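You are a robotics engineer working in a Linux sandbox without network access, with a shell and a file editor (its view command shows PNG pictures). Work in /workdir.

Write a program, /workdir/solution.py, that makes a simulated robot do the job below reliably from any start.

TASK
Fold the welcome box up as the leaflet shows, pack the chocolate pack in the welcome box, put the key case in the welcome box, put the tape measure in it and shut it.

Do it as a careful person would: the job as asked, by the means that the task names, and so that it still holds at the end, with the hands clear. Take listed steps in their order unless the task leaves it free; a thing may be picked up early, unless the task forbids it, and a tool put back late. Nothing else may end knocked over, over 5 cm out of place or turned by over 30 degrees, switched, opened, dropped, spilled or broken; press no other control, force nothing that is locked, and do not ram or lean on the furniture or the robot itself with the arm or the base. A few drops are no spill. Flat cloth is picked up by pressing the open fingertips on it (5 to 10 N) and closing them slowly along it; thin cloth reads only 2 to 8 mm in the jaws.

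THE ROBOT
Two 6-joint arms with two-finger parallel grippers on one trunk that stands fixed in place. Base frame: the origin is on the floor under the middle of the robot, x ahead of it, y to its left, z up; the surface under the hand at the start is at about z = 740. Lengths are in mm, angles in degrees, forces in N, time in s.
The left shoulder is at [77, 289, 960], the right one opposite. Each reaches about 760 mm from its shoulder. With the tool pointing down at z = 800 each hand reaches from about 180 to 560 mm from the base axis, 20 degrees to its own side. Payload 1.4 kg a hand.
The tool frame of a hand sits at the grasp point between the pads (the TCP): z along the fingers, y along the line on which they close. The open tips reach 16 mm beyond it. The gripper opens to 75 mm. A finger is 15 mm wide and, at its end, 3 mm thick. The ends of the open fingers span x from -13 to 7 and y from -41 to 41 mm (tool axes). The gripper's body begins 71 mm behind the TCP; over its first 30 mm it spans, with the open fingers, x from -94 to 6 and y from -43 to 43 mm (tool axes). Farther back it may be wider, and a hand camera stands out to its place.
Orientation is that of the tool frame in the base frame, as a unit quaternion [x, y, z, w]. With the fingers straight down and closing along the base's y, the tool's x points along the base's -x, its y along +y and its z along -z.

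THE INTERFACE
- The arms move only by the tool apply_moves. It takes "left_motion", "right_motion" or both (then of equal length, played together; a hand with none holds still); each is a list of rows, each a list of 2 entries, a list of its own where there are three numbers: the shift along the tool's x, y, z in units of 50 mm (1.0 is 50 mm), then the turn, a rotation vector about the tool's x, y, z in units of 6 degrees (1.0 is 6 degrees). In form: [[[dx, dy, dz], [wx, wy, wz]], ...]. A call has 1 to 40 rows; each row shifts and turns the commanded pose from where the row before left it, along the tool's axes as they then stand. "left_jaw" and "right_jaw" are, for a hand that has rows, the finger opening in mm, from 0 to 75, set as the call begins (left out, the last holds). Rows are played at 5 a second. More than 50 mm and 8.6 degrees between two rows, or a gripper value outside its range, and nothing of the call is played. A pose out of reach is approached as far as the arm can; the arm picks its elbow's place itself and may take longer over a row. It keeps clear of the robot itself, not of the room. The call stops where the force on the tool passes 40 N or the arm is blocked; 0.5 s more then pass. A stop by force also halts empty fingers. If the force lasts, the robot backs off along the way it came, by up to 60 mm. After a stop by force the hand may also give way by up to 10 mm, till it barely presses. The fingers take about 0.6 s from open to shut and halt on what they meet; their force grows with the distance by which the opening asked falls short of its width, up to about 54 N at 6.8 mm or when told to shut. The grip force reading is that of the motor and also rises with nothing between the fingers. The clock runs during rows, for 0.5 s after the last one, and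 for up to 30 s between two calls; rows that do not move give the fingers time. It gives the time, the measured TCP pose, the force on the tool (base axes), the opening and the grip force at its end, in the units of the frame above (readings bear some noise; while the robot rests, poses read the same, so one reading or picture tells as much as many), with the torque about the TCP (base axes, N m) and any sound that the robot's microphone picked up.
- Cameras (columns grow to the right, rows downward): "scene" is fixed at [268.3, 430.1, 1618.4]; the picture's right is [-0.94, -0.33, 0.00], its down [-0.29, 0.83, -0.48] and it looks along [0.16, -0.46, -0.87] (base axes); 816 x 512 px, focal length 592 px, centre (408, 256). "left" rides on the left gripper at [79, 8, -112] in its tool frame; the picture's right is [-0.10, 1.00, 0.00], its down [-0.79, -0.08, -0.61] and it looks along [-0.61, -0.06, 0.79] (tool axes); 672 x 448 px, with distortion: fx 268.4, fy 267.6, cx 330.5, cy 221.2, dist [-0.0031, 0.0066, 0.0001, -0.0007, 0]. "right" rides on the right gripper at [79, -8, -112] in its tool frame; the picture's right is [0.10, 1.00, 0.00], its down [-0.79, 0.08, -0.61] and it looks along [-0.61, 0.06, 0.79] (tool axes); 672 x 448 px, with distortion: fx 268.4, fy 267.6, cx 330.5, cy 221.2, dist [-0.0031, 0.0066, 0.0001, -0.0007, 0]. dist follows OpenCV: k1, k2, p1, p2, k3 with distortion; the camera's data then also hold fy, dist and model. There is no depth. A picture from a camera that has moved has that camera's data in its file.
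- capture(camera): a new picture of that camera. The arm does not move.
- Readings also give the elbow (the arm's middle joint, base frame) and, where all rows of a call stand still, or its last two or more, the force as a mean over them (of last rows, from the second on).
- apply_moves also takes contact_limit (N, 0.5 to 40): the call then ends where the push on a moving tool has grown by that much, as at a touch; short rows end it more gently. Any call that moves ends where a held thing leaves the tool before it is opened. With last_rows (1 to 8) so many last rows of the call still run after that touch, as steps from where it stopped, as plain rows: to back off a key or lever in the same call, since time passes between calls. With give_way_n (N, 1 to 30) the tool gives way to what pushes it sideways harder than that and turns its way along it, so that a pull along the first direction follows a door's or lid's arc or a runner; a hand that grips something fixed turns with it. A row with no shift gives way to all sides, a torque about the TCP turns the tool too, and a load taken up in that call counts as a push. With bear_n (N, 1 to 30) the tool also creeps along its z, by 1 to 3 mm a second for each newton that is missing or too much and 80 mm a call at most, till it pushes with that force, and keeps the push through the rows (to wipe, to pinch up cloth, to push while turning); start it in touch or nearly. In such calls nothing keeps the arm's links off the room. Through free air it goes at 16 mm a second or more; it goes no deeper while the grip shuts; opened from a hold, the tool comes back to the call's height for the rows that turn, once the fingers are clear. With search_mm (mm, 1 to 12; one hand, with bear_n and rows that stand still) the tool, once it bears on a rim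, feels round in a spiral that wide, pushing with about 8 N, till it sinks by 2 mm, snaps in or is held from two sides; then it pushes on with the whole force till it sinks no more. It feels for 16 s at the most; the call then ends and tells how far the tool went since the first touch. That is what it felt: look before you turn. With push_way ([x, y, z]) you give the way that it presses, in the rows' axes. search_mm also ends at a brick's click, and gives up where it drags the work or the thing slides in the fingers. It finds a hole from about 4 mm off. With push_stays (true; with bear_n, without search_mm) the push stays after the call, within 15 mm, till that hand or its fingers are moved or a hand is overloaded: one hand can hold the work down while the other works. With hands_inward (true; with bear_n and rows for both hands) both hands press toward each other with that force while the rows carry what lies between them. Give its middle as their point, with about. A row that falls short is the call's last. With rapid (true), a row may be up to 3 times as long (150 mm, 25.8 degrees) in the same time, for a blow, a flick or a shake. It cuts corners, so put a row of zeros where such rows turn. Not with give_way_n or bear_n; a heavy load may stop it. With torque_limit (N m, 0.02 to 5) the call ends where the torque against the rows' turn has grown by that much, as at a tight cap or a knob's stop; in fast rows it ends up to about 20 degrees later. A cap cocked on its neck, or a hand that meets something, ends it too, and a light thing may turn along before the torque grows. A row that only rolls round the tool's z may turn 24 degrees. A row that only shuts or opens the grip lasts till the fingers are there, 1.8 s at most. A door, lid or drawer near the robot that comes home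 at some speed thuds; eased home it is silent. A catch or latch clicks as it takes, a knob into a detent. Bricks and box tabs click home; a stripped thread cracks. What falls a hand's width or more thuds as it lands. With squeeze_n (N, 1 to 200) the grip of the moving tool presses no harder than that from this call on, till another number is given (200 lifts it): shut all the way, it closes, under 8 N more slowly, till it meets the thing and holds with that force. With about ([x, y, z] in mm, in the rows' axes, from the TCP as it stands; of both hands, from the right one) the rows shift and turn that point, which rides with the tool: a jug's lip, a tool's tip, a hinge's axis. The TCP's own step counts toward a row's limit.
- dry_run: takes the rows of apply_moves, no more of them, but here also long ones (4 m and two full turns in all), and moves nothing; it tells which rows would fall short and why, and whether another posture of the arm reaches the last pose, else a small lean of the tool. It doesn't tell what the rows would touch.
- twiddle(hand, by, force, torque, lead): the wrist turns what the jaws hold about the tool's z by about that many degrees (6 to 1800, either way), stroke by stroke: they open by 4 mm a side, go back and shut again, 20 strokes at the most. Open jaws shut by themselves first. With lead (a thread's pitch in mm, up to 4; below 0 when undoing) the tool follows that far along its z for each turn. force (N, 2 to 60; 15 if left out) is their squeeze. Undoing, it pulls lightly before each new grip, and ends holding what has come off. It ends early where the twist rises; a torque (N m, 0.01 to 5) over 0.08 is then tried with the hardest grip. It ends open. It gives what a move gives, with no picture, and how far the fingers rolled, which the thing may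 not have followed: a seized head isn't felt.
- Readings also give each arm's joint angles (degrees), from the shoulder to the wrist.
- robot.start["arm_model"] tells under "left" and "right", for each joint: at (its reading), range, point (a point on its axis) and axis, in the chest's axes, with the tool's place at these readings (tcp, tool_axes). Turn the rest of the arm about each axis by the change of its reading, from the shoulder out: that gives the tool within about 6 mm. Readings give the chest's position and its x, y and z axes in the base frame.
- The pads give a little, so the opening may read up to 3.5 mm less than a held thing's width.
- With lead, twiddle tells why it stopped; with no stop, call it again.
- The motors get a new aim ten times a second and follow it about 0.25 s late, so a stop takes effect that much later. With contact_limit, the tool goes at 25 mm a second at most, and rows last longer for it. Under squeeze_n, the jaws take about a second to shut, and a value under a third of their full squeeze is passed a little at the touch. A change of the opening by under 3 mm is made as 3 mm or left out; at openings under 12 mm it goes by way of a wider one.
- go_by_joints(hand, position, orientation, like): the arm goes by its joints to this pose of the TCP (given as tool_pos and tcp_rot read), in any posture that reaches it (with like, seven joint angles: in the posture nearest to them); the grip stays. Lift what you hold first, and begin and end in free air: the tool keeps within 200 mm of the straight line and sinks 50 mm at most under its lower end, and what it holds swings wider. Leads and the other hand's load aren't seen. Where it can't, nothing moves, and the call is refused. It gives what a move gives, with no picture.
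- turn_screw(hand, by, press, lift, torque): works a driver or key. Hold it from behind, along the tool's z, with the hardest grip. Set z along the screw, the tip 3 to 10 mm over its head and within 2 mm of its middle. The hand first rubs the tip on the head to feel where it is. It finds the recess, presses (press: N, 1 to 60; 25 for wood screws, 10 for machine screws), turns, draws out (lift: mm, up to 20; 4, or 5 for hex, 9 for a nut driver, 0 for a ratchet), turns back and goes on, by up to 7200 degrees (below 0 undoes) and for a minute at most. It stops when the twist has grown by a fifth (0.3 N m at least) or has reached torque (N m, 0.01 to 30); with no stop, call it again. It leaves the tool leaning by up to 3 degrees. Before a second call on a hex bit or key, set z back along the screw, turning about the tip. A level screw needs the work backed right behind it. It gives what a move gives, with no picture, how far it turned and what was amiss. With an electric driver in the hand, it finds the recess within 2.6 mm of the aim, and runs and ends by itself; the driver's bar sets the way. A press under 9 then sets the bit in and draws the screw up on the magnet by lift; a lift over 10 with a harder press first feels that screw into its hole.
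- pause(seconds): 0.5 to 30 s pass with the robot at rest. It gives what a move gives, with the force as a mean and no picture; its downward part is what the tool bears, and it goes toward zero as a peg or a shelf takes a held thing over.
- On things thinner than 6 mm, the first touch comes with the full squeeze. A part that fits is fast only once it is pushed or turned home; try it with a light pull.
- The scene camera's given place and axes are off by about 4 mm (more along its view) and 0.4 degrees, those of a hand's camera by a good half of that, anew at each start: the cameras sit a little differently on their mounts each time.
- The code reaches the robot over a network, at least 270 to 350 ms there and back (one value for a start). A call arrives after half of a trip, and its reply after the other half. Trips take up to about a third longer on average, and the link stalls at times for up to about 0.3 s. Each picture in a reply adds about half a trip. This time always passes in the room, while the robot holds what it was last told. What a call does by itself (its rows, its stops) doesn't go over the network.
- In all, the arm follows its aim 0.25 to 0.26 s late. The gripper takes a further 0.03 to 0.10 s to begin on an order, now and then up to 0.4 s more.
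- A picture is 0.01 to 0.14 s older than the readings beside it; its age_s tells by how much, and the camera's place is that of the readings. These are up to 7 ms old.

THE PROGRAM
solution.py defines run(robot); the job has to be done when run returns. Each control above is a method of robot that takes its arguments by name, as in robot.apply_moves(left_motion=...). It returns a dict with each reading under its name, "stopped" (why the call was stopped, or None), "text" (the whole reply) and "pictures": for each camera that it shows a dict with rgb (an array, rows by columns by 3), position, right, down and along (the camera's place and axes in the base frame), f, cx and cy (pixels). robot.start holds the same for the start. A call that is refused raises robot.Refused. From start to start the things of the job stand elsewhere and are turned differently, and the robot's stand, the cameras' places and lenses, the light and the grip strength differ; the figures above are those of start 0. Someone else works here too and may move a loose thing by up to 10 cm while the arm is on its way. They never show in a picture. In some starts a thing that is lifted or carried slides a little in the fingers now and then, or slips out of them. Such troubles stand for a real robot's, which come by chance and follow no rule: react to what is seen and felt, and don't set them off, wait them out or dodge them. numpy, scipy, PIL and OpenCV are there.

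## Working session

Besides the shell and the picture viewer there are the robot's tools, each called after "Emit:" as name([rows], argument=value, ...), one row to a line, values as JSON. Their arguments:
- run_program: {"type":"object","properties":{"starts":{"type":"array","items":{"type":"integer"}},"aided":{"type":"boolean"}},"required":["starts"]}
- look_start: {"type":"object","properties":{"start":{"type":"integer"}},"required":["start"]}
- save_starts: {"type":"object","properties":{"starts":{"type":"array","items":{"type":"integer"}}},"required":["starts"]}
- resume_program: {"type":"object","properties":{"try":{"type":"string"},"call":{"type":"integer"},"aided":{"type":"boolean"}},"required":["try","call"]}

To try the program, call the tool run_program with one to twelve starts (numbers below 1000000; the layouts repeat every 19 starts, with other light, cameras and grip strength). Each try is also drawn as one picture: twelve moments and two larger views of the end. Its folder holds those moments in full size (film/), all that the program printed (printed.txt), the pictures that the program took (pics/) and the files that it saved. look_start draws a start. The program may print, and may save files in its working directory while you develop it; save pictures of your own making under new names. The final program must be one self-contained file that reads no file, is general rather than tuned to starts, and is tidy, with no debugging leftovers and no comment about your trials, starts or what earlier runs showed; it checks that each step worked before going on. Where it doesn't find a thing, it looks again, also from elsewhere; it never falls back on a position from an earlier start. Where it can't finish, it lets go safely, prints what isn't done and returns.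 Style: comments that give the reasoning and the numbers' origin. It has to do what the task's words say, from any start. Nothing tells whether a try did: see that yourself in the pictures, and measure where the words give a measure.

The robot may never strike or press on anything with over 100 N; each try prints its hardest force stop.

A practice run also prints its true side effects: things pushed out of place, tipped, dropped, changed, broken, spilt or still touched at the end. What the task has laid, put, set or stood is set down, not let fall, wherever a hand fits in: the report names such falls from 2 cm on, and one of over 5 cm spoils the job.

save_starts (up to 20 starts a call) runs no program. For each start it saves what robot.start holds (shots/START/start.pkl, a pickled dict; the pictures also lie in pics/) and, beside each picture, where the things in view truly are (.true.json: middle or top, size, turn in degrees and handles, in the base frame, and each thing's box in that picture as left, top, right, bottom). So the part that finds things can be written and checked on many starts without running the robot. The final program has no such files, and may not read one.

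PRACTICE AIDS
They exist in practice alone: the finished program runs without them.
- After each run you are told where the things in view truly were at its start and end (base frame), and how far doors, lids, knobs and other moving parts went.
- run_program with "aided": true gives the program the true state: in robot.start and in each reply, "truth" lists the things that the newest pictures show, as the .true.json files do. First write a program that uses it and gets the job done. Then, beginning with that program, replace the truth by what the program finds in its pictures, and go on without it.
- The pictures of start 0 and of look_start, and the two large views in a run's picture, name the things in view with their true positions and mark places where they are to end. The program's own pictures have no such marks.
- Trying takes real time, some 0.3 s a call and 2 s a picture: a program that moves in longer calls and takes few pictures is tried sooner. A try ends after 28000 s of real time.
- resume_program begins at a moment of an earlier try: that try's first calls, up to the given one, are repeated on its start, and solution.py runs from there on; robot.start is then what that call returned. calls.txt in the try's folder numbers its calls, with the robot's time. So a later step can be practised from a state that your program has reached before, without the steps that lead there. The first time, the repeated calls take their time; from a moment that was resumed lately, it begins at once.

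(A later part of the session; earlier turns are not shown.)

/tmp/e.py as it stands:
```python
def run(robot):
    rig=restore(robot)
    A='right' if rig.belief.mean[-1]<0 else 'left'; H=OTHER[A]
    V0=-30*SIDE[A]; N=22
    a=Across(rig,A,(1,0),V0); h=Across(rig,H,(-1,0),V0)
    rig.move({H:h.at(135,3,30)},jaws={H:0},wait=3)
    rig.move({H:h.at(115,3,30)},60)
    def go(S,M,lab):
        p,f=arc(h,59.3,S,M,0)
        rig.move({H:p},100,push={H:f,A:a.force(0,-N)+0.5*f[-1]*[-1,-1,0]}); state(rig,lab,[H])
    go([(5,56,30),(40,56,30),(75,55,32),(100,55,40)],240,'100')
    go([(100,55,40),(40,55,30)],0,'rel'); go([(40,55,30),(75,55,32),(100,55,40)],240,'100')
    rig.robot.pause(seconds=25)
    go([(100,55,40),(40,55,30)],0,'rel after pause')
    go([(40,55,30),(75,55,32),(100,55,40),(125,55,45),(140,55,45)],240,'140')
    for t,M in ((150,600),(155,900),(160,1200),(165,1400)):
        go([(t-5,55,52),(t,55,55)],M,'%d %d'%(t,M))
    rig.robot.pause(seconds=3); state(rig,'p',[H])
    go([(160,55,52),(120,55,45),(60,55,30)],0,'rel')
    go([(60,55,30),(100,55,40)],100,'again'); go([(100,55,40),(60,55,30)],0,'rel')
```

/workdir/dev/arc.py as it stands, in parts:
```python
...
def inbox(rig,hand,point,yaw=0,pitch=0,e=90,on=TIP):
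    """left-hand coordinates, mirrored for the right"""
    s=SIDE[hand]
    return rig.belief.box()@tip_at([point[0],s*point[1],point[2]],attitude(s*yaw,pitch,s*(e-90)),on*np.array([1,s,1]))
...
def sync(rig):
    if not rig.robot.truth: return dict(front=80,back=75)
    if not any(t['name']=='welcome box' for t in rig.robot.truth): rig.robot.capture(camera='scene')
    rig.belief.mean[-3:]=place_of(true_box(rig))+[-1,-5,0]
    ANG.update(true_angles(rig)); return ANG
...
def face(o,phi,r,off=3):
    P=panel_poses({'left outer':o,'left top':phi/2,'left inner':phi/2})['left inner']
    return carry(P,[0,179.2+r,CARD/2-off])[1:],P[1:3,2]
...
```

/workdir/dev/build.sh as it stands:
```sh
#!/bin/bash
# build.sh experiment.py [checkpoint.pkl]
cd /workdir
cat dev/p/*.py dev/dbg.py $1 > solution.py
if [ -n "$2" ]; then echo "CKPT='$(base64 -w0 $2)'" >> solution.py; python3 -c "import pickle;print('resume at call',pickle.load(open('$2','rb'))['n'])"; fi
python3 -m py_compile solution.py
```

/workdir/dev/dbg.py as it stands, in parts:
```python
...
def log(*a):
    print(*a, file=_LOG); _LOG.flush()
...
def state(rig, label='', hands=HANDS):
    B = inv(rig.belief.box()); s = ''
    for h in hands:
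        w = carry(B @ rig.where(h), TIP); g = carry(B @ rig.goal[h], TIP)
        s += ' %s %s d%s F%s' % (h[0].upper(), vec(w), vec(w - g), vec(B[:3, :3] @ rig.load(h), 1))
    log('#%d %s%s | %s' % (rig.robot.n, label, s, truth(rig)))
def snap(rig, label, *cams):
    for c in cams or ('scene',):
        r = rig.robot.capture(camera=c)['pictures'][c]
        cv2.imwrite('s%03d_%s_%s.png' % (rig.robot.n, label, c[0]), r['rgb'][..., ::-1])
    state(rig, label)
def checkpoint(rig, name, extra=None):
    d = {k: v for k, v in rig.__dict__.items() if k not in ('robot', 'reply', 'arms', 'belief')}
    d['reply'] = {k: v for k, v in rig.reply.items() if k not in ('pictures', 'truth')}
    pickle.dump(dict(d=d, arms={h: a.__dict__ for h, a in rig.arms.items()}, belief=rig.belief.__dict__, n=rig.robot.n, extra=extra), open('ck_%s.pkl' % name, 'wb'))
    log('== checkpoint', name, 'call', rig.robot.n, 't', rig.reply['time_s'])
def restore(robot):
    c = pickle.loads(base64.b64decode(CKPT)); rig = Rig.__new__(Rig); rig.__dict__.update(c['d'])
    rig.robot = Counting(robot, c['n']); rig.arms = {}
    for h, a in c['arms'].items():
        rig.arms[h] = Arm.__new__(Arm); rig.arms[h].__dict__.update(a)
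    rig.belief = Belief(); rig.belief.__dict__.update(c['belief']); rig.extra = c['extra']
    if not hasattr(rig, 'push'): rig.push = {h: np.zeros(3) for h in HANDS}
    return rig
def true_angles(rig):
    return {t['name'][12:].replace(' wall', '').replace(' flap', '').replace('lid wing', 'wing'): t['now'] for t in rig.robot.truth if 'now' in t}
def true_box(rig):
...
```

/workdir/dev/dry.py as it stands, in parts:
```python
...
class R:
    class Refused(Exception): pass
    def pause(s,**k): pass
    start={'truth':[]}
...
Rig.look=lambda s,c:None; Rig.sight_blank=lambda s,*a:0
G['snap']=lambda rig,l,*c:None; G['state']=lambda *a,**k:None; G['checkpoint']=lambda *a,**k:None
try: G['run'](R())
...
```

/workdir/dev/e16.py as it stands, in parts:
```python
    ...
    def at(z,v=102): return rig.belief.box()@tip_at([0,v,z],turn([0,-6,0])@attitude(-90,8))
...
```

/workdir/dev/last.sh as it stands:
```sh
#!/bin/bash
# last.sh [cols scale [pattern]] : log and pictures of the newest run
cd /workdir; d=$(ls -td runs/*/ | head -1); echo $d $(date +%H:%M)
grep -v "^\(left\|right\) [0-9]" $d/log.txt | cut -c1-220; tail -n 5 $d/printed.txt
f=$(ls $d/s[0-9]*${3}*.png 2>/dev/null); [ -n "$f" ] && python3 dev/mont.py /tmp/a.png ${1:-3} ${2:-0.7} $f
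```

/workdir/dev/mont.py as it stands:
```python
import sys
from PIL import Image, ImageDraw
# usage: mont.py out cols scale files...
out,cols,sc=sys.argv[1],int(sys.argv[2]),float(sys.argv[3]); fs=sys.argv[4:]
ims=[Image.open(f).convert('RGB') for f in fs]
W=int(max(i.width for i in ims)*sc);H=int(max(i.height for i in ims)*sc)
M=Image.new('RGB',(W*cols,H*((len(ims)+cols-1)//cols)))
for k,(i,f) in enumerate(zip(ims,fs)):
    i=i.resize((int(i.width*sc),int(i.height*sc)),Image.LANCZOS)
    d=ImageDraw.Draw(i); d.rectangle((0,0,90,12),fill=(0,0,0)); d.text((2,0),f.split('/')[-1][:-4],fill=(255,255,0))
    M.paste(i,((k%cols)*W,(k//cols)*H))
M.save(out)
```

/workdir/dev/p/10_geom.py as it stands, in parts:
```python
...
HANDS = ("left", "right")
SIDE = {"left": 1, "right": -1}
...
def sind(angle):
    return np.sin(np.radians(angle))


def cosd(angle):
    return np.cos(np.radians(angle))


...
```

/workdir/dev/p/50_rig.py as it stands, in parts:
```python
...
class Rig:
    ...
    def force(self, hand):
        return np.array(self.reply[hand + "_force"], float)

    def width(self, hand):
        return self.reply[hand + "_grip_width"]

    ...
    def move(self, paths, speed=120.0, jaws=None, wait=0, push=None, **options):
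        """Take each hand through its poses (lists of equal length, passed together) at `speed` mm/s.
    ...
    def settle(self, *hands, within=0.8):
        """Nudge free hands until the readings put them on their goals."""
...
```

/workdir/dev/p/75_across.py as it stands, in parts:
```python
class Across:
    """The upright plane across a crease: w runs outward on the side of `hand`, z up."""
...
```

```bash
cd /workdir; python3 - <<'E'
s=open('/tmp/e.py').read()
i=s.index("    go([(5,56,30)")
s=s[:i]+'''    go([(5,56,30),(40,56,30),(75,55,32),(100,55,40),(125,55,45),(140,55,45)],240,'140')
    for t in (0,0,5,10,15,30,60):
        for k in range(0,t,30): rig.robot.pause(seconds=min(t,30))
        state(rig,'held %d'%t,[H])
        go([(140,55,45),(120,55,45),(65,55,30)],0,'rel')
        go([(65,55,30),(100,55,40),(125,55,45),(140,55,45)],240,'140')
    go([(140,55,45),(120,55,45),(65,55,30)],0,'rel')
    for k in range(3): rig.robot.pause(seconds=30); state(rig,'wait',[H])
'''
open('/tmp/e.py','w').write(s)
E
sed -i 's/def pause(s,\*\*k): pass/def pause(s,**k): return dict(text="")/' dev/dry.py
cat dev/arc.py /tmp/e.py > dev/e17.py; dev/build.sh dev/e17.py runs/029_start2/ck_flift.pkl; python3 dev/dry.py 2>&1 | tail -3
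```

```text
resume at call 89
dry ok; tight joints: {}
```

Emit:
resume_program(try="029_start2", call=89, aided=true)

```text
start 2: the program ran to its end; ended at 440 s after 27 calls; force stops 0; side effects: welcome box is still touched; picture: runs/037_start2/film.png
truly, at the start (base frame, mm): welcome box middle [370.0, 42.0, 741.0], turned -98.0 degrees; chocolate pack middle [313.0, -299.0, 748.0], turned 97.0 degrees; welcome box inside top [373.0, 42.0, 743.0], turned -98.0 degrees; key case middle [379.0, 376.0, 748.0], turned -167.0 degrees; tape measure middle [575.0, 325.0, 748.0], turned -155.0 degrees; welcome box left wall top middle [394.0, 216.0, 741.0], turned to 0.0 degrees (shut 90.0, open 0.0); welcome box left inner wall middle [399.0, 253.0, 741.0], turned to 0.0 degrees (shut 90.0, open 0.0); welcome box left outer wall middle [389.0, 179.0, 741.0], turned to -0.0 degrees (shut 90.0, open 0.0); welcome box left front ear middle [296.0, 180.0, 741.0], turned to -0.0 degrees (shut 90.0, open 0.0); welcome box left back ear middle [478.0, 155.0, 741.0], turned to 0.0 degrees (shut 90.0, open 0.0); welcome box right front ear middle [261.0, -70.0, 741.0], turned to -0.0 degrees (shut 90.0, open 0.0); welcome box right outer wall middle [350.0, -95.0, 741.0], turned to -0.0 degrees (shut 90.0, open 0.0); welcome box right wall top middle [345.0, -132.0, 741.0], turned to 0.0 degrees (shut 90.0, open 0.0); welcome box right inner wall middle [340.0, -169.0, 741.0], turned to 0.0 degrees (shut 90.0, open 0.0); welcome box front wall middle [277.0, 55.0, 741.0], turned to 0.0 degrees (shut 90.0, open 0.0); welcome box left lid wing middle [570.0, 133.0, 741.0], turned to 0.0 degrees (shut 90.0, open 0.0)
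truly, at the end (base frame, mm): welcome box middle [405.0, 65.0, 741.0], turned -176.0 degrees; chocolate pack middle [313.0, -299.0, 748.0], turned 97.0 degrees; welcome box inside top [405.0, 61.0, 743.0], turned -176.0 degrees; tape measure middle [575.0, 325.0, 748.0], turned -155.0 degrees; welcome box front wall middle [401.0, 128.0, 775.0], turned to 81.9 degrees (shut 90.0, open 0.0); welcome box back wall middle [410.0, -5.0, 774.0], turned to 72.0 degrees (shut 90.0, open 0.0); welcome box left front ear middle [527.0, 137.0, 774.0], turned to -1.2 degrees (shut 90.0, open 0.0); welcome box left back ear middle [536.0, 2.0, 772.0], turned to -5.1 degrees (shut 90.0, open 0.0); welcome box left outer wall middle [543.0, 74.0, 741.0], turned to -0.0 degrees (shut 90.0, open 0.0); welcome box lid middle [412.0, -33.0, 862.0], turned to -0.0 degrees (shut 90.0, open 0.0); welcome box right back ear middle [284.0, -15.0, 772.0], turned to -5.1 degrees (shut 90.0, open 0.0); welcome box right front ear middle [275.0, 121.0, 774.0], turned to -1.2 degrees (shut 90.0, open 0.0); welcome box left lid wing middle [529.0, -25.0, 862.0], turned to 0.4 degrees (shut 90.0, open 0.0); welcome box left wall top middle [581.0, 76.0, 742.0], turned to 0.1 degrees (shut 90.0, open 0.0); welcome box right outer wall middle [267.0, 56.0, 741.0], turned to -0.0 degrees (shut 90.0, open 0.0); welcome box right lid wing middle [294.0, -41.0, 862.0], turned to 0.4 degrees (shut 90.0, open 0.0)
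truly, parts that move: welcome box left wall top turns from 90 (shut) to 0 (open) degrees: 0 at the start, 0 to 0.1 on the way, 0.1 at the end; welcome box left inner wall turns from 90 (shut) to 0 (open) degrees: 0 at the start, 0 to 0 on the way, 0 at the end; welcome box left outer wall turns from 90 (shut) to 0 (open) degrees: -0 at the start, -0 to -0 on the way, -0 at the end; welcome box left front ear turns from 90 (shut) to 0 (open) degrees: -0 at the start, -5.6 to 0.1 on the way, -1.2 at the end; welcome box left back ear turns from 90 (shut) to 0 (open) degrees: 0 at the start, -5.2 to 0 on the way, -5.1 at the end; welcome box right front ear turns from 90 (shut) to 0 (open) degrees: -0 at the start, -5.6 to -0 on the way, -1.2 at the end; welcome box right outer wall turns from 90 (shut) to 0 (open) degrees: -0 at the start, -0 to -0 on the way, -0 at the end; welcome box right wall top turns from 90 (shut) to 0 (open) degrees: 0 at the start, 0 to 0 on the way, 0 at the end
```

```bash
cd /workdir; dev/last.sh 2 0.7 | cut -c1-90
```

```text
runs/037_start2/ 22:00
#92 140 L (-23,32,41) d(-3,2,1) F(4.5,-0.0,-4.3) | F=136 B=72 Lfe=-2 Lbe=-5 Rfe=-2 Rbe=-5 
#92 held 0 L (-23,32,41) d(-3,2,1) F(4.5,-0.0,-4.3) | F=136 B=72 Lfe=-2 Lbe=-5 Rfe=-2 Rbe=
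#93 rel L (-87,31,49) d(-1,1,-1) F(0.6,0.7,0.0) | F=71 B=72 Lfe=-1 Lbe=-5 Rfe=-1 Rbe=-5 bo
#94 140 L (-22,30,42) d(-2,0,2) F(4.1,0.3,-4.2) | F=136 B=72 Lfe=-3 Lbe=-5 Rfe=-3 Rbe=-5 b
#94 held 0 L (-22,30,42) d(-2,0,2) F(4.1,0.3,-4.2) | F=136 B=72 Lfe=-3 Lbe=-5 Rfe=-3 Rbe=-
#95 rel L (-86,31,49) d(0,1,-0) F(-0.1,0.2,0.0) | F=75 B=72 Lfe=-1 Lbe=-5 Rfe=-1 Rbe=-5 bo
#96 140 L (-22,30,41) d(-2,0,2) F(3.9,-0.1,-4.4) | F=136 B=72 Lfe=-3 Lbe=-5 Rfe=-3 Rbe=-5 
#97 held 5 L (-22,30,41) d(-2,0,2) F(3.9,-0.1,-4.4) | F=137 B=72 Lfe=-4 Lbe=-5 Rfe=-4 Rbe=
#98 rel L (-87,32,49) d(0,2,-0) F(0.3,0.5,0.2) | F=81 B=72 Lfe=-1 Lbe=-5 Rfe=-1 Rbe=-5 box
#99 140 L (-19,30,44) d(1,0,5) F(3.5,0.4,-4.6) | F=137 B=72 Lfe=-4 Lbe=-5 Rfe=-4 Rbe=-5 bo
#100 held 10 L (-19,30,44) d(1,0,5) F(3.5,0.4,-4.6) | F=137 B=72 Lfe=-5 Lbe=-5 Rfe=-5 Rbe=
#101 rel L (-85,31,50) d(1,1,1) F(-0.4,0.6,0.1) | F=81 B=72 Lfe=-1 Lbe=-5 Rfe=-1 Rbe=-5 bo
#102 140 L (-21,30,41) d(-2,0,1) F(3.9,0.2,-4.2) | F=137 B=72 Lfe=-4 Lbe=-5 Rfe=-4 Rbe=-5 
#103 held 15 L (-21,30,41) d(-2,0,1) F(3.9,0.2,-4.2) | F=137 B=72 Lfe=-5 Lbe=-5 Rfe=-5 Rbe
#104 rel L (-85,31,50) d(1,1,0) F(-0.2,0.4,-0.0) | F=82 B=72 Lfe=-1 Lbe=-5 Rfe=-1 Rbe=-5 b
#105 140 L (-21,28,41) d(-1,-2,1) F(3.9,0.5,-4.3) | F=137 B=72 Lfe=-4 Lbe=-5 Rfe=-4 Rbe=-5
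#106 held 30 L (-21,28,41) d(-1,-2,1) F(3.9,0.5,-4.3) | F=138 B=72 Lfe=-5 Lbe=-5 Rfe=-5 Rb
#107 rel L (-86,31,51) d(0,1,1) F(0.1,0.3,-0.2) | F=82 B=72 Lfe=-1 Lbe=-5 Rfe=-1 Rbe=-5 bo
#108 140 L (-19,30,44) d(1,0,4) F(3.4,0.5,-4.5) | F=137 B=72 Lfe=-4 Lbe=-5 Rfe=-4 Rbe=-5 b
#110 held 60 L (-19,30,44) d(1,0,4) F(3.4,0.5,-4.5) | F=138 B=72 Lfe=-6 Lbe=-5 Rfe=-6 Rbe=
#111 rel L (-86,31,50) d(0,1,0) F(0.3,0.9,-0.1) | F=82 B=72 Lfe=-1 Lbe=-5 Rfe=-1 Rbe=-5 bo
#112 140 L (-18,30,43) d(2,0,4) F(3.3,0.4,-4.8) | F=137 B=72 Lfe=-5 Lbe=-5 Rfe=-5 Rbe=-5 b
#113 rel L (-85,31,49) d(1,1,-0) F(-0.8,0.0,0.6) | F=82 B=72 Lfe=-1 Lbe=-5 Rfe=-1 Rbe=-5 b
#114 wait L (-85,31,49) d(1,1,-0) F(-0.8,0.0,0.6) | F=82 B=72 Lfe=-1 Lbe=-5 Rfe=-1 Rbe=-5 
#115 wait L (-85,31,49) d(1,1,-0) F(-0.8,0.0,0.6) | F=82 B=72 Lfe=-1 Lbe=-5 Rfe=-1 Rbe=-5 
#116 wait L (-85,31,49) d(1,1,-0) F(-0.8,0.0,0.6) | F=82 B=72 Lfe=-1 Lbe=-5 Rfe=-1 Rbe=-5 
```

```bash
cd /workdir; cat > /tmp/e.py <<'E'
def run(robot):
    rig=restore(robot); sync(rig); A='right'; H='left'; a=Across(rig,A,(0,SIDE[A]))
    def st(o,phi,e,w,p=20): return a.at(*face(o,phi,52)[0],e,p,-w/2)
    def wing(B,v): return inbox(rig,H,(59.3+131*cosd(B),v,131*sind(B)),-90,65)
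    rig.move({H:[wing(76,200)]},120,jaws={H:60}); rig.move({H:wing(76,135)},80); rig.move({},jaws={H:8},wait=3); state(rig,'wing')
    rig.move({H:wing(96,135)},40); state(rig,'B')
    for s in ((87,90,70,66),(88,105,80,62),(89,120,88,56),(90,135,90,47),(90,150,90,36),(90,162,90,26),(90,172,90,18)):
        rig.move({A:st(*s)},60,push={A:a.force(0,-2.5)},jaws={A:s[3]}); state(rig,str(s)+' w%.1f'%rig.width(A),[A])
    for w in (14,10,0):
        rig.move({},jaws={A:w},wait=5); state(rig,'shut w%.1f'%rig.width(A),[A])
    rig.robot.pause(seconds=10); state(rig,'p',[A])
    rig.move({},jaws={A:40},push={A:np.zeros(3)},wait=4); state(rig,'open',[A])
    snap(rig,'done',A)
    checkpoint(rig,'side'+A[0])
E
cat dev/arc.py /tmp/e.py > dev/e18.py; dev/build.sh dev/e18.py runs/035_start2/ck_halfr.pkl; python3 dev/dry.py 2>&1 | tail -3
```

```text
resume at call 195
dry ok; tight joints: {}
```

Emit:
resume_program(try="035_start2", call=195, aided=true)

```text
start 2: the program ran to its end; ended at 388 s after 17 calls; force stops 1, the hardest at 40 N; side effects: welcome box left dust is still touched; welcome box right inner is still touched; picture: runs/038_start2/film.png
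truly, at the start (base frame, mm): welcome box middle [370.0, 42.0, 741.0], turned -98.0 degrees; chocolate pack middle [313.0, -299.0, 748.0], turned 97.0 degrees; welcome box inside top [373.0, 42.0, 743.0], turned -98.0 degrees; key case middle [379.0, 376.0, 748.0], turned -167.0 degrees; tape measure middle [575.0, 325.0, 748.0], turned -155.0 degrees; welcome box left wall top middle [394.0, 216.0, 741.0], turned to 0.0 degrees (shut 90.0, open 0.0); welcome box left inner wall middle [399.0, 253.0, 741.0], turned to 0.0 degrees (shut 90.0, open 0.0); welcome box left outer wall middle [389.0, 179.0, 741.0], turned to -0.0 degrees (shut 90.0, open 0.0); welcome box left front ear middle [296.0, 180.0, 741.0], turned to -0.0 degrees (shut 90.0, open 0.0); welcome box left back ear middle [478.0, 155.0, 741.0], turned to 0.0 degrees (shut 90.0, open 0.0); welcome box right front ear middle [261.0, -70.0, 741.0], turned to -0.0 degrees (shut 90.0, open 0.0); welcome box right outer wall middle [350.0, -95.0, 741.0], turned to -0.0 degrees (shut 90.0, open 0.0); welcome box right wall top middle [345.0, -132.0, 741.0], turned to 0.0 degrees (shut 90.0, open 0.0); welcome box right inner wall middle [340.0, -169.0, 741.0], turned to 0.0 degrees (shut 90.0, open 0.0); welcome box front wall middle [277.0, 55.0, 741.0], turned to 0.0 degrees (shut 90.0, open 0.0); welcome box left lid wing middle [570.0, 133.0, 741.0], turned to 0.0 degrees (shut 90.0, open 0.0)
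truly, at the end (base frame, mm): welcome box middle [387.0, 10.0, 741.0], turned -81.0 degrees; chocolate pack middle [313.0, -299.0, 748.0], turned 97.0 degrees; welcome box inside top [391.0, 11.0, 743.0], turned -81.0 degrees; key case middle [379.0, 376.0, 748.0], turned -167.0 degrees; welcome box right outer wall middle [403.0, -93.0, 776.0], turned to 88.8 degrees (shut 90.0, open 0.0); welcome box right inner wall middle [400.0, -75.0, 782.0], turned to 92.5 degrees (shut 90.0, open 0.0); welcome box left lid wing middle [434.0, 137.0, 868.0], turned to 1.2 degrees (shut 90.0, open 0.0); welcome box right front ear middle [366.0, -95.0, 778.0], turned to 89.3 degrees (shut 90.0, open 0.0); welcome box right wall top middle [402.0, -90.0, 812.0], turned to 67.2 degrees (shut 90.0, open 0.0); welcome box right back ear middle [436.0, -84.0, 776.0], turned to 89.4 degrees (shut 90.0, open 0.0); welcome box left back ear middle [406.0, 126.0, 776.0], turned to 64.4 degrees (shut 90.0, open 0.0); welcome box front wall middle [324.0, 0.0, 775.0], turned to 82.6 degrees (shut 90.0, open 0.0); welcome box back wall middle [447.0, 20.0, 776.0], turned to 86.3 degrees (shut 90.0, open 0.0); welcome box right lid wing middle [470.0, -96.0, 868.0], turned to 0.4 degrees (shut 90.0, open 0.0); welcome box lid middle [452.0, 20.0, 868.0], turned to 0.6 degrees (shut 90.0, open 0.0); welcome box left front ear middle [335.0, 104.0, 778.0], turned to 87.0 degrees (shut 90.0, open 0.0)
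truly, parts that move: welcome box left wall top turns from 90 (shut) to 0 (open) degrees: 0 at the start, 0 to 0.1 on the way, 0.1 at the end; welcome box left inner wall turns from 90 (shut) to 0 (open) degrees: 0 at the start, 0 to 0 on the way, -0 at the end; welcome box left outer wall turns from 90 (shut) to 0 (open) degrees: -0 at the start, -0 to 0.3 on the way, 0.2 at the end; welcome box left front ear turns from 90 (shut) to 0 (open) degrees: -0 at the start, -0 to 94.4 on the way, 87 at the end; welcome box left back ear turns from 90 (shut) to 0 (open) degrees: 0 at the start, 0 to 81.5 on the way, 64.4 at the end; welcome box right front ear turns from 90 (shut) to 0 (open) degrees: -0 at the start, -0 to 92.8 on the way, 89.3 at the end; welcome box right outer wall turns from 90 (shut) to 0 (open) degrees: -0 at the start, -0 to 90.4 on the way, 88.8 at the end; welcome box right wall top turns from 90 (shut) to 0 (open) degrees: 0 at the start, 0 to 86.2 on the way, 67.2 at the end
```

```bash
cd /workdir; dev/last.sh 2 0.7 | sed 's/Lfe=87 Lbe=64//'
```

```text
runs/038_start2/ 22:04
#198 wing L (86,134,124) d(-5,-1,-3) F(0.3,0.3,0.3) R (-2,-82,80) d(-2,5,0) F(0.8,0.6,-3.7) | F=82 B=78 lid=2 Lbe=64 Rfe=90 Rbe=93 Ro=90 Rt=52 Ri=15 box 393,5,741 y4 t0
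#199 B L (45,136,129) d(-1,1,-2) F(0.0,-0.4,-0.4) R (-3,-83,79) d(-3,4,-1) F(0.6,0.3,-2.8) | F=82 B=88 lid=2 Lbe=64 Lw=3 Rfe=90 Rbe=90 Ro=90 Rt=53 Ri=14 box 389,6,741 y8 t0
#200 (87, 90, 70, 66) w66.1 R (-2,-81,68) d(-2,0,-2) F(1.5,1.4,-5.9) | F=82 B=87 lid=2 Lbe=64 Lw=2 Rfe=90 Rbe=90 Ro=89 Rt=68 Ri=16 box 388,6,741 y9 t0
#201 (88, 105, 80, 62) w62.2 R (-2,-80,60) d(-2,-1,-1) F(1.2,1.0,-5.7) | F=82 B=87 lid=1 Lbe=64 Lw=3 Rfe=90 Rbe=89 Ro=88 Rt=78 Ri=24 box 388,6,741 y9 t0
#202 (89, 120, 88, 56) w56.0 R (-2,-82,50) d(-2,-2,-1) F(0.5,0.5,-2.9) | F=82 B=86 lid=1 Lbe=64 Lw=3 Rfe=91 Rbe=89 Ro=88 Rt=81 Ri=38 box 388,4,741 y9 t0
#203 (90, 135, 90, 47) w47.0 R (-1,-82,39) d(-1,0,1) F(0.5,0.3,-2.9) | F=83 B=86 lid=1 Lbe=64 Lw=3 Rfe=93 Rbe=90 Ro=90 Rt=83 Ri=50 box 387,4,741 y10 t0
#204 (90, 150, 90, 36) w36.1 R (0,-84,29) d(0,2,0) F(0.1,-0.2,-2.5) | F=83 B=86 lid=1 Lbe=64 Lw=2 Rfe=93 Rbe=90 Ro=90 Rt=84 Ri=65 box 387,8,741 y10 t0
#205 (90, 162, 90, 26) w26.3 R (-1,-89,22) d(-1,2,-1) F(0.0,-0.4,-1.7) | F=84 B=86 lid=1 Lbe=64 Lw=2 Rfe=90 Rbe=89 Ro=89 Rt=86 Ri=76 box 385,9,741 y10 t0
   #206 STOPPED stopped in row 1 (right hand): the held thing left the tool; the commanded pose is now the measured one
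#206 (90, 172, 90, 18) w18.5 R (-3,-92,19) d(0,0,0) F(0.0,0.0,0.0) | F=83 B=87 lid=1 Lbe=64 Lw=1 Rfe=89 Rbe=90 Ro=89 Rt=72 Ri=99 box 386,10,742 y10 t0
#207 shut w13.4 R (-2,-91,20) d(0,1,1) F(0.1,-0.1,-0.4) | F=83 B=87 lid=1 Lbe=64 Lw=2 Rfe=90 Rbe=90 Ro=90 Rt=70 Ri=106 box 386,12,742 y9 t0
   #208 STOPPED stopped in row 2 (right hand): the held thing left the tool; the commanded pose is now the measured one
#208 shut w9.8 R (-2,-92,20) d(0,0,0) F(0.0,0.0,0.0) | F=83 B=87 lid=1 Lbe=64 Lw=3 Rfe=90 Rbe=90 Ro=90 Rt=70 Ri=110 box 386,13,742 y9 t0
#209 shut w8.7 R (-3,-92,20) d(-1,0,-0) F(0.3,0.1,-0.5) | F=83 B=87 lid=1 Lbe=64 Lw=5 Rfe=90 Rbe=90 Ro=90 Rt=70 Ri=110 box 387,13,742 y8 t0
#210 p R (-3,-92,20) d(-1,0,-0) F(0.3,0.1,-0.5) | F=83 B=87 lid=1 Lbe=64 Lw=5 Rfe=90 Rbe=90 Ro=90 Rt=70 Ri=110 box 387,14,742 y8 t0
#211 open R (-2,-90,20) d(1,1,0) F(0.0,-0.2,-0.3) | F=83 B=86 lid=1 Lbe=64 Lw=1 Rfe=89 Rbe=89 Ro=89 Rt=67 Ri=92 box 387,10,741 y9 t0
#212 done L (49,136,129) d(3,1,-1) F(-0.8,-0.5,-0.7) R (-2,-90,20) d(1,1,0) F(0.0,-0.2,-0.3) | F=83 B=86 lid=1 Lbe=64 Lw=1 Rfe=89 Rbe=89 Ro=89 Rt=67 Ri=92 box 387,10,741 y9 t0
== checkpoint sider call 212 t 387.4
```

```bash
cd /workdir; cat > /tmp/e.py <<'E'
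def fine(rig,l):
    t=true_angles(rig); log('   ',l,{k:t.get(k) for k in ('right outer','right top','right inner','front','back')})
def run(robot):
    rig=restore(robot); sync(rig); A='right'; H='left'; a=Across(rig,A,(0,SIDE[A]))
    def at(u,v,z,p): return inbox(rig,A,(u,v,z),0,p)
    rig.move({A:[at(0,92,35,20),at(25,92,25,40),at(25,92,18,40)]},60,jaws={A:40}); state(rig,'in',[A])
    for w in (30,22,15):
        rig.move({A:at(25,107-w/2,18,40)},jaws={A:w},wait=3); state(rig,'w%.1f'%rig.width(A),[A]); fine(rig,'')
    for z in (14,10,7):
        rig.move({A:at(25,100,z,40)},20); state(rig,'z%d'%z,[A]); fine(rig,'')
    for N in (8,16):
        rig.move({},push={A:[0,0,-N]}); state(rig,'N%d'%N,[A]); fine(rig,'')
    for w in (11,8):
        rig.move({},jaws={A:w},wait=5); state(rig,'shut w%.1f'%rig.width(A),[A]); fine(rig,'')
    rig.move({},jaws={A:40},wait=4); rig.move({},push={A:np.zeros(3)}); state(rig,'open',[A]); fine(rig,'')
    rig.move({A:at(0,100,100,25)},80)
    snap(rig,'done',A); fine(rig,'')
    checkpoint(rig,'side'+A[0])
E
sed -i "s/replace(' flap', '')/replace(' flap', '').replace('wall top', 'top')/; s/t\['name'\]\[12:\].replace(' wall', '')/t['name'][12:].replace(' wall', '')/" dev/dbg.py; grep -n "def true_angles" -A1 dev/dbg.py; sed -i "s/G\['snap'\]=/G['fine']=lambda *a:None; G['snap']=/" dev/dry.py
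cat dev/arc.py /tmp/e.py > dev/e19.py; dev/build.sh dev/e19.py runs/038_start2/ck_sider.pkl; python3 dev/dry.py 2>&1 | tail -3
```

```text
55:def true_angles(rig):
56-    return {t['name'][12:].replace(' wall', '').replace(' flap', '').replace('wall top', 'top').replace('lid wing', 'wing'): t['now'] for t in rig.robot.truth if 'now' in t}
resume at call 212
dry ok; tight joints: {}
```

Emit:
resume_program(try="038_start2", call=212, aided=true)

```text
start 2: the program ran to its end; ended at 413 s after 15 calls; force stops 0; side effects: none; picture: runs/039_start2/film.png
truly, at the start (base frame, mm): welcome box middle [370.0, 42.0, 741.0], turned -98.0 degrees; chocolate pack middle [313.0, -299.0, 748.0], turned 97.0 degrees; welcome box inside top [373.0, 42.0, 743.0], turned -98.0 degrees; key case middle [379.0, 376.0, 748.0], turned -167.0 degrees; tape measure middle [575.0, 325.0, 748.0], turned -155.0 degrees; welcome box left wall top middle [394.0, 216.0, 741.0], turned to 0.0 degrees (shut 90.0, open 0.0); welcome box left inner wall middle [399.0, 253.0, 741.0], turned to 0.0 degrees (shut 90.0, open 0.0); welcome box left outer wall middle [389.0, 179.0, 741.0], turned to -0.0 degrees (shut 90.0, open 0.0); welcome box left front ear middle [296.0, 180.0, 741.0], turned to -0.0 degrees (shut 90.0, open 0.0); welcome box left back ear middle [478.0, 155.0, 741.0], turned to 0.0 degrees (shut 90.0, open 0.0); welcome box right front ear middle [261.0, -70.0, 741.0], turned to -0.0 degrees (shut 90.0, open 0.0); welcome box right outer wall middle [350.0, -95.0, 741.0], turned to -0.0 degrees (shut 90.0, open 0.0); welcome box right wall top middle [345.0, -132.0, 741.0], turned to 0.0 degrees (shut 90.0, open 0.0); welcome box right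 inner wall middle [340.0, -169.0, 741.0], turned to 0.0 degrees (shut 90.0, open 0.0); welcome box front wall middle [277.0, 55.0, 741.0], turned to 0.0 degrees (shut 90.0, open 0.0); welcome box left lid wing middle [570.0, 133.0, 741.0], turned to 0.0 degrees (shut 90.0, open 0.0)
truly, at the end (base frame, mm): welcome box middle [394.0, 11.0, 741.0], turned -77.0 degrees; chocolate pack middle [313.0, -299.0, 748.0], turned 97.0 degrees; welcome box inside top [398.0, 12.0, 743.0], turned -77.0 degrees; key case middle [379.0, 376.0, 748.0], turned -167.0 degrees; tape measure middle [575.0, 325.0, 748.0], turned -155.0 degrees; welcome box left lid wing middle [434.0, 141.0, 868.0], turned to 1.0 degrees (shut 90.0, open 0.0); welcome box right wall top middle [417.0, -86.0, 811.0], turned to 75.3 degrees (shut 90.0, open 0.0); welcome box right front ear middle [381.0, -95.0, 778.0], turned to 89.5 degrees (shut 90.0, open 0.0); welcome box right inner wall middle [416.0, -83.0, 778.0], turned to 103.9 degrees (shut 90.0, open 0.0); welcome box right outer wall middle [418.0, -90.0, 776.0], turned to 89.7 degrees (shut 90.0, open 0.0); welcome box right back ear middle [452.0, -78.0, 777.0], turned to 89.5 degrees (shut 90.0, open 0.0); welcome box right lid wing middle [488.0, -88.0, 868.0], turned to 0.4 degrees (shut 90.0, open 0.0); welcome box left back ear middle [406.0, 128.0, 777.0], turned to 64.6 degrees (shut 90.0, open 0.0); welcome box front wall middle [333.0, -3.0, 776.0], turned to 83.1 degrees (shut 90.0, open 0.0); welcome box lid middle [461.0, 27.0, 868.0], turned to 1.5 degrees (shut 90.0, open 0.0); welcome box left front ear middle [335.0, 102.0, 778.0], turned to 87.0 degrees (shut 90.0, open 0.0)
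truly, parts that move: welcome box left wall top turns from 90 (shut) to 0 (open) degrees: 0 at the start, 0 to 0.1 on the way, 0.1 at the end; welcome box left inner wall turns from 90 (shut) to 0 (open) degrees: 0 at the start, 0 to 0 on the way, -0 at the end; welcome box left outer wall turns from 90 (shut) to 0 (open) degrees: -0 at the start, -0.1 to 0.3 on the way, -0 at the end; welcome box left front ear turns from 90 (shut) to 0 (open) degrees: -0 at the start, -0 to 87.1 on the way, 87 at the end; welcome box left back ear turns from 90 (shut) to 0 (open) degrees: 0 at the start, 0 to 64.6 on the way, 64.6 at the end; welcome box right front ear turns from 90 (shut) to 0 (open) degrees: -0 at the start, -0 to 92.8 on the way, 89.5 at the end; welcome box right outer wall turns from 90 (shut) to 0 (open) degrees: -0 at the start, -0 to 90.3 on the way, 89.7 at the end; welcome box right wall top turns from 90 (shut) to 0 (open) degrees: 0 at the start, 0 to 86.2 on the way, 75.3 at the end
```

```bash
cd /workdir; dev/last.sh 2 0.9 | sed 's/Lfe=87 Lbe=64//; s/| F=.*Ro=[0-9]* Rt=[0-9]* Ri=[0-9]*//'
```

```text
runs/039_start2/ 22:07
#213 in R (25,-92,17) d(0,0,-1) F(0.0,-0.0,0.2)  box 395,4,741 y14 t0
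#214 w29.7 R (25,-92,17) d(0,0,-1) F(-0.5,-0.1,0.3)  box 394,8,741 y14 t0
     {'right outer': 89.2, 'right top': 68.7, 'right inner': 93.5, 'front': 81.9, 'back': 84.9}
#215 w23.0 R (25,-95,18) d(0,1,-0) F(1.1,0.0,-1.8)  box 393,10,742 y14 t0
     {'right outer': 89.2, 'right top': 69.0, 'right inner': 99.0, 'front': 82.0, 'back': 84.6}
#216 w13.4 R (24,-97,18) d(-1,2,-0) F(1.1,-0.1,-1.1)  box 392,12,741 y14 t0
     {'right outer': 89.8, 'right top': 69.3, 'right inner': 107.7, 'front': 82.2, 'back': 84.5}
#217 z14 R (24,-99,16) d(-1,1,2) F(0.9,-0.0,-0.9)  box 392,11,741 y14 t0
     {'right outer': 89.7, 'right top': 69.6, 'right inner': 106.7, 'front': 82.4, 'back': 84.4}
#218 z10 R (24,-98,16) d(-1,2,6) F(3.1,0.6,-3.9)  box 392,11,741 y14 t0
     {'right outer': 89.8, 'right top': 69.6, 'right inner': 106.8, 'front': 82.4, 'back': 84.4}
#219 z7 R (24,-98,16) d(-1,2,9) F(4.0,0.8,-4.6)  box 392,11,741 y14 t0
     {'right outer': 89.8, 'right top': 69.6, 'right inner': 106.7, 'front': 82.5, 'back': 84.4}
#220 N8 R (22,-97,13) d(-3,3,6) F(3.7,0.6,-12.0)  box 392,11,741 y14 t0
     {'right outer': 89.7, 'right top': 69.7, 'right inner': 106.6, 'front': 82.5, 'back': 84.5}
#221 N16 R (17,-98,9) d(-8,2,2) F(4.3,0.5,-20.8)  box 392,11,741 y14 t0
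     {'right outer': 89.7, 'right top': 69.8, 'right inner': 106.6, 'front': 82.5, 'back': 84.5}
   #222 STOPPED stopped in row 5 (right hand): the held thing left the tool; the commanded pose is now the measured one
#222 shut w8.7 R (25,-97,16) d(0,0,0) F(0.0,0.0,0.0)  box 396,14,742 y13 t1
     {'right outer': 90.0, 'right top': 75.3, 'right inner': 105.0, 'front': 83.0, 'back': 84.9}
#223 shut w9.2 R (24,-97,16) d(-1,0,-0) F(0.3,0.0,0.1)  box 395,13,742 y12 t0
     {'right outer': 90.0, 'right top': 75.1, 'right inner': 105.1, 'front': 83.2, 'back': 85.0}
#225 open R (24,-96,16) d(-2,1,-0) F(0.4,-0.2,0.1)  box 394,11,741 y13 t0
     {'right outer': 89.7, 'right top': 75.2, 'right inner': 104.0, 'front': 83.1, 'back': 84.9}
#227 done L (67,126,129) d(5,1,-1) F(-1.0,-0.3,-0.4) R (-6,-101,94) d(-6,-1,-6) F(0.4,-0.1,2.3)  box 394,11,741 y13 t0
     {'right outer': 89.7, 'right top': 75.3, 'right inner': 103.9, 'front': 83.1, 'back': None}
== checkpoint sider call 227 t 412.3
```

```bash
cd /workdir; grep -i -n "click\|sound" runs/039_start2/calls.txt runs/039_start2/printed.txt | head; sed -n '222,223p' runs/039_start2/calls.txt | cut -c1-300
cat > /tmp/e.py <<'E'
def fine(rig,l):
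    t=true_angles(rig); log('   ',l,{k:t.get(k) for k in ('left outer','left top','left inner','right outer','right top','right inner','front','back')})
def run(robot):
    rig=restore(robot); sync(rig); A='left'; H='right'
    rig.move({A:inbox(rig,A,(70,220,130),-90,50)},100,jaws={A:60})
    rig.move({A:inbox(rig,A,(0,250,110),0,10)},160,jaws={A:40})
    def at(h,u,v,z,p): return inbox(rig,h,(u,v,z),0,p)
    rig.move({H:[at(H,25,100,90,40),at(H,25,100,22,40)]},100,jaws={H:30})
    rig.move({H:at(H,25,100,14,40)},30); rig.move({},push={H:[0,0,-20]}); state(rig,'hold'); fine(rig,''); sync(rig)
    a=Across(rig,A,(0,SIDE[A]))
    rig.move({A:[a.at(250,100,84),a.at(258,10,84,outer=23)]},160); rig.settle(A)
    rig.move({A:a.at(256,-1,84,outer=23)},40)
    P=7
    rig.move({A:a.at(243,-1,84,outer=20)},30)
    rig.move({A:a.at(245.5,0,84,outer=20)},push={A:a.force(-P,-0.5)}); state(rig,'pre')
    V=lambda t:min(1.3,t/18)
    for ts in ((4,8,12,16),(20,24,28)):
        rig.move({A:[a.at(103+(142.5-t/10)*cosd(t),142.5*sind(t),84-t/2,outer=20) for t in ts]},60,push={A:[a.force(-P*cosd(t)-V(t)*sind(t),-P*sind(t)+V(t)*cosd(t)) for t in ts]}); state(rig,'t%d'%ts[-1],[A])
    rig.robot.pause(seconds=5)
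    rig.move({A:[a.at(262,66,60,outer=20),a.at(275,30,45,10,outer=23)]},120,push={A:[np.zeros(3)]*2}); state(rig,'rel',[A])
    rig.move({A:a.at(262,5,32,10)},100,jaws={A:0})
    rig.move({A:a.at(228,5,32,10)},80); state(rig,'under',[A])
    def st(o,phi,e,w,p=20): return a.at(*face(o,phi,52)[0],e,p,-w/2)
    def fo(o,phi,F): return a.force(*face(o,phi,52)[1]*F)
    for S in ([(5,15,32,0,12),(20,20,32,0,15),(35,22,36,0),(50,22,40,0)],):
        rig.move({A:[st(*s) for s in S]},100,push={A:[fo(s[0],s[1],1.2) for s in S]}); state(rig,str(S[-1]),[A])
    rig.move({A:st(65,22,42,70)},60,jaws={A:70},wait=2); state(rig,'open',[A])
    for S,F in (([(80,24,50,70),(88,30,50,70)],1.5),([(87,45,52,70),(86,60,55,70),(86,75,62,70)],3)):
        rig.move({A:[st(*s) for s in S]},80,push={A:[fo(s[0],s[1],F) for s in S]}); state(rig,str(S[-1]),[A])
    for s in ((87,90,70,66),(88,105,80,62),(89,120,88,56,25),(90,135,90,47,32),(90,150,90,36,40)):
        rig.move({A:st(*s)},60,push={A:a.force(0,-2.5)},jaws={A:s[3]}); state(rig,str(s)+' w%.1f'%rig.width(A),[A])
    checkpoint(rig,'l150')
    rig.move({A:at(A,25,92,22,40)},60,jaws={A:28},push={A:np.zeros(3)}); state(rig,'w%.1f'%rig.width(A),[A]); fine(rig,'')
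    rig.move({A:at(A,25,98,20,40)},60,jaws={A:17},wait=2); state(rig,'w%.1f'%rig.width(A),[A]); fine(rig,'')
    rig.move({A:at(A,25,99,15,40)},push={A:[0,0,-12]}); state(rig,'press',[A]); fine(rig,'')
    for w in (12,8):
        rig.move({},jaws={A:w},wait=4); state(rig,'shut w%.1f'%rig.width(A),[A]); fine(rig,'')
    rig.move({A:at(A,25,100,13,40)},jaws={A:24},wait=2,push={A:[0,0,-20]}); state(rig,'press',[A]); fine(rig,''); log(rig.reply['text'][-300:])
    rig.move({},push={A:np.zeros(3),H:np.zeros(3)}); fine(rig,'off')
    rig.move({h:[at(h,25,100,40,40),at(h,10,105,110,30),at(h,-20,200,130,15)] for h in HANDS},100)
    snap(rig,'done','scene'); fine(rig,'')
    checkpoint(rig,'sides')
E
cat dev/arc.py /tmp/e.py > dev/e20.py; dev/build.sh dev/e20.py runs/039_start2/ck_sider.pkl; python3 dev/dry.py 2>&1 | tail -3
```

```text
222 405.6 s apply_moves
223 407.4 s apply_moves
resume at call 227
dry ok; tight joints: {}
```

Emit:
resume_program(try="039_start2", call=227, aided=true)

```text
start 2: the program ran to its end; ended at 476 s after 36 calls; force stops 1, the hardest at 69 N; side effects: none; picture: runs/040_start2/film.png
truly, at the start (base frame, mm): welcome box middle [370.0, 42.0, 741.0], turned -98.0 degrees; chocolate pack middle [313.0, -299.0, 748.0], turned 97.0 degrees; welcome box inside top [373.0, 42.0, 743.0], turned -98.0 degrees; key case middle [379.0, 376.0, 748.0], turned -167.0 degrees; tape measure middle [575.0, 325.0, 748.0], turned -155.0 degrees; welcome box left wall top middle [394.0, 216.0, 741.0], turned to 0.0 degrees (shut 90.0, open 0.0); welcome box left inner wall middle [399.0, 253.0, 741.0], turned to 0.0 degrees (shut 90.0, open 0.0); welcome box left outer wall middle [389.0, 179.0, 741.0], turned to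 -0.0 degrees (shut 90.0, open 0.0); welcome box left front ear middle [296.0, 180.0, 741.0], turned to -0.0 degrees (shut 90.0, open 0.0); welcome box left back ear middle [478.0, 155.0, 741.0], turned to 0.0 degrees (shut 90.0, open 0.0); welcome box right front ear middle [261.0, -70.0, 741.0], turned to -0.0 degrees (shut 90.0, open 0.0); welcome box right outer wall middle [350.0, -95.0, 741.0], turned to -0.0 degrees (shut 90.0, open 0.0); welcome box right wall top middle [345.0, -132.0, 741.0], turned to 0.0 degrees (shut 90.0, open 0.0); welcome box right inner wall middle [340.0, -169.0, 741.0], turned to 0.0 degrees (shut 90.0, open 0.0); welcome box front wall middle [277.0, 55.0, 741.0], turned to 0.0 degrees (shut 90.0, open 0.0); welcome box left lid wing middle [570.0, 133.0, 741.0], turned to 0.0 degrees (shut 90.0, open 0.0)
truly, at the end (base frame, mm): welcome box middle [418.0, 22.0, 742.0], turned -72.0 degrees; chocolate pack middle [313.0, -299.0, 748.0], turned 97.0 degrees; welcome box inside top [421.0, 23.0, 743.0], turned -72.0 degrees; key case middle [379.0, 376.0, 748.0], turned -167.0 degrees; welcome box left lid wing middle [437.0, 152.0, 868.0], turned to 0.8 degrees (shut 90.0, open 0.0); welcome box right lid wing middle [511.0, -71.0, 868.0], turned to 0.4 degrees (shut 90.0, open 0.0); welcome box left front ear middle [356.0, 100.0, 776.0], turned to 103.7 degrees (shut 90.0, open 0.0); welcome box left inner wall middle [376.0, 148.0, 745.0], turned to 38.7 degrees (shut 90.0, open 0.0); welcome box left outer wall middle [375.0, 153.0, 742.0], turned to -0.1 degrees (shut 90.0, open 0.0); welcome box left back ear middle [420.0, 121.0, 775.0], turned to 103.9 degrees (shut 90.0, open 0.0); welcome box right wall top middle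 [449.0, -73.0, 810.0], turned to 94.0 degrees (shut 90.0, open 0.0); welcome box right front ear middle [416.0, -84.0, 776.0], turned to 89.5 degrees (shut 90.0, open 0.0); welcome box right outer wall middle [450.0, -76.0, 776.0], turned to 89.6 degrees (shut 90.0, open 0.0); welcome box right inner wall middle [447.0, -70.0, 776.0], turned to 85.4 degrees (shut 90.0, open 0.0); welcome box tuck flap middle [475.0, 41.0, 956.0], turned to -1.4 degrees (shut 90.0, open 0.0); welcome box lid middle [474.0, 41.0, 868.0], turned to 0.4 degrees (shut 90.0, open 0.0)
truly, parts that move: welcome box left wall top turns from 90 (shut) to 0 (open) degrees: 0 at the start, 0 to 157 on the way, 142.2 at the end; welcome box left inner wall turns from 90 (shut) to 0 (open) degrees: 0 at the start, -0.9 to 44.4 on the way, 38.7 at the end; welcome box left outer wall turns from 90 (shut) to 0 (open) degrees: -0 at the start, -0.6 to 13.4 on the way, -0.1 at the end; welcome box left front ear turns from 90 (shut) to 0 (open) degrees: -0 at the start, -0 to 103.7 on the way, 103.7 at the end; welcome box left back ear turns from 90 (shut) to 0 (open) degrees: 0 at the start, 0 to 103.9 on the way, 103.9 at the end; welcome box right front ear turns from 90 (shut) to 0 (open) degrees: -0 at the start, -0 to 89.9 on the way, 89.5 at the end; welcome box right outer wall turns from 90 (shut) to 0 (open) degrees: -0 at the start, -0 to 90.3 on the way, 89.6 at the end; welcome box right wall top turns from 90 (shut) to 0 (open) degrees: 0 at the start, 0 to 95 on the way, 94 at the end
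```

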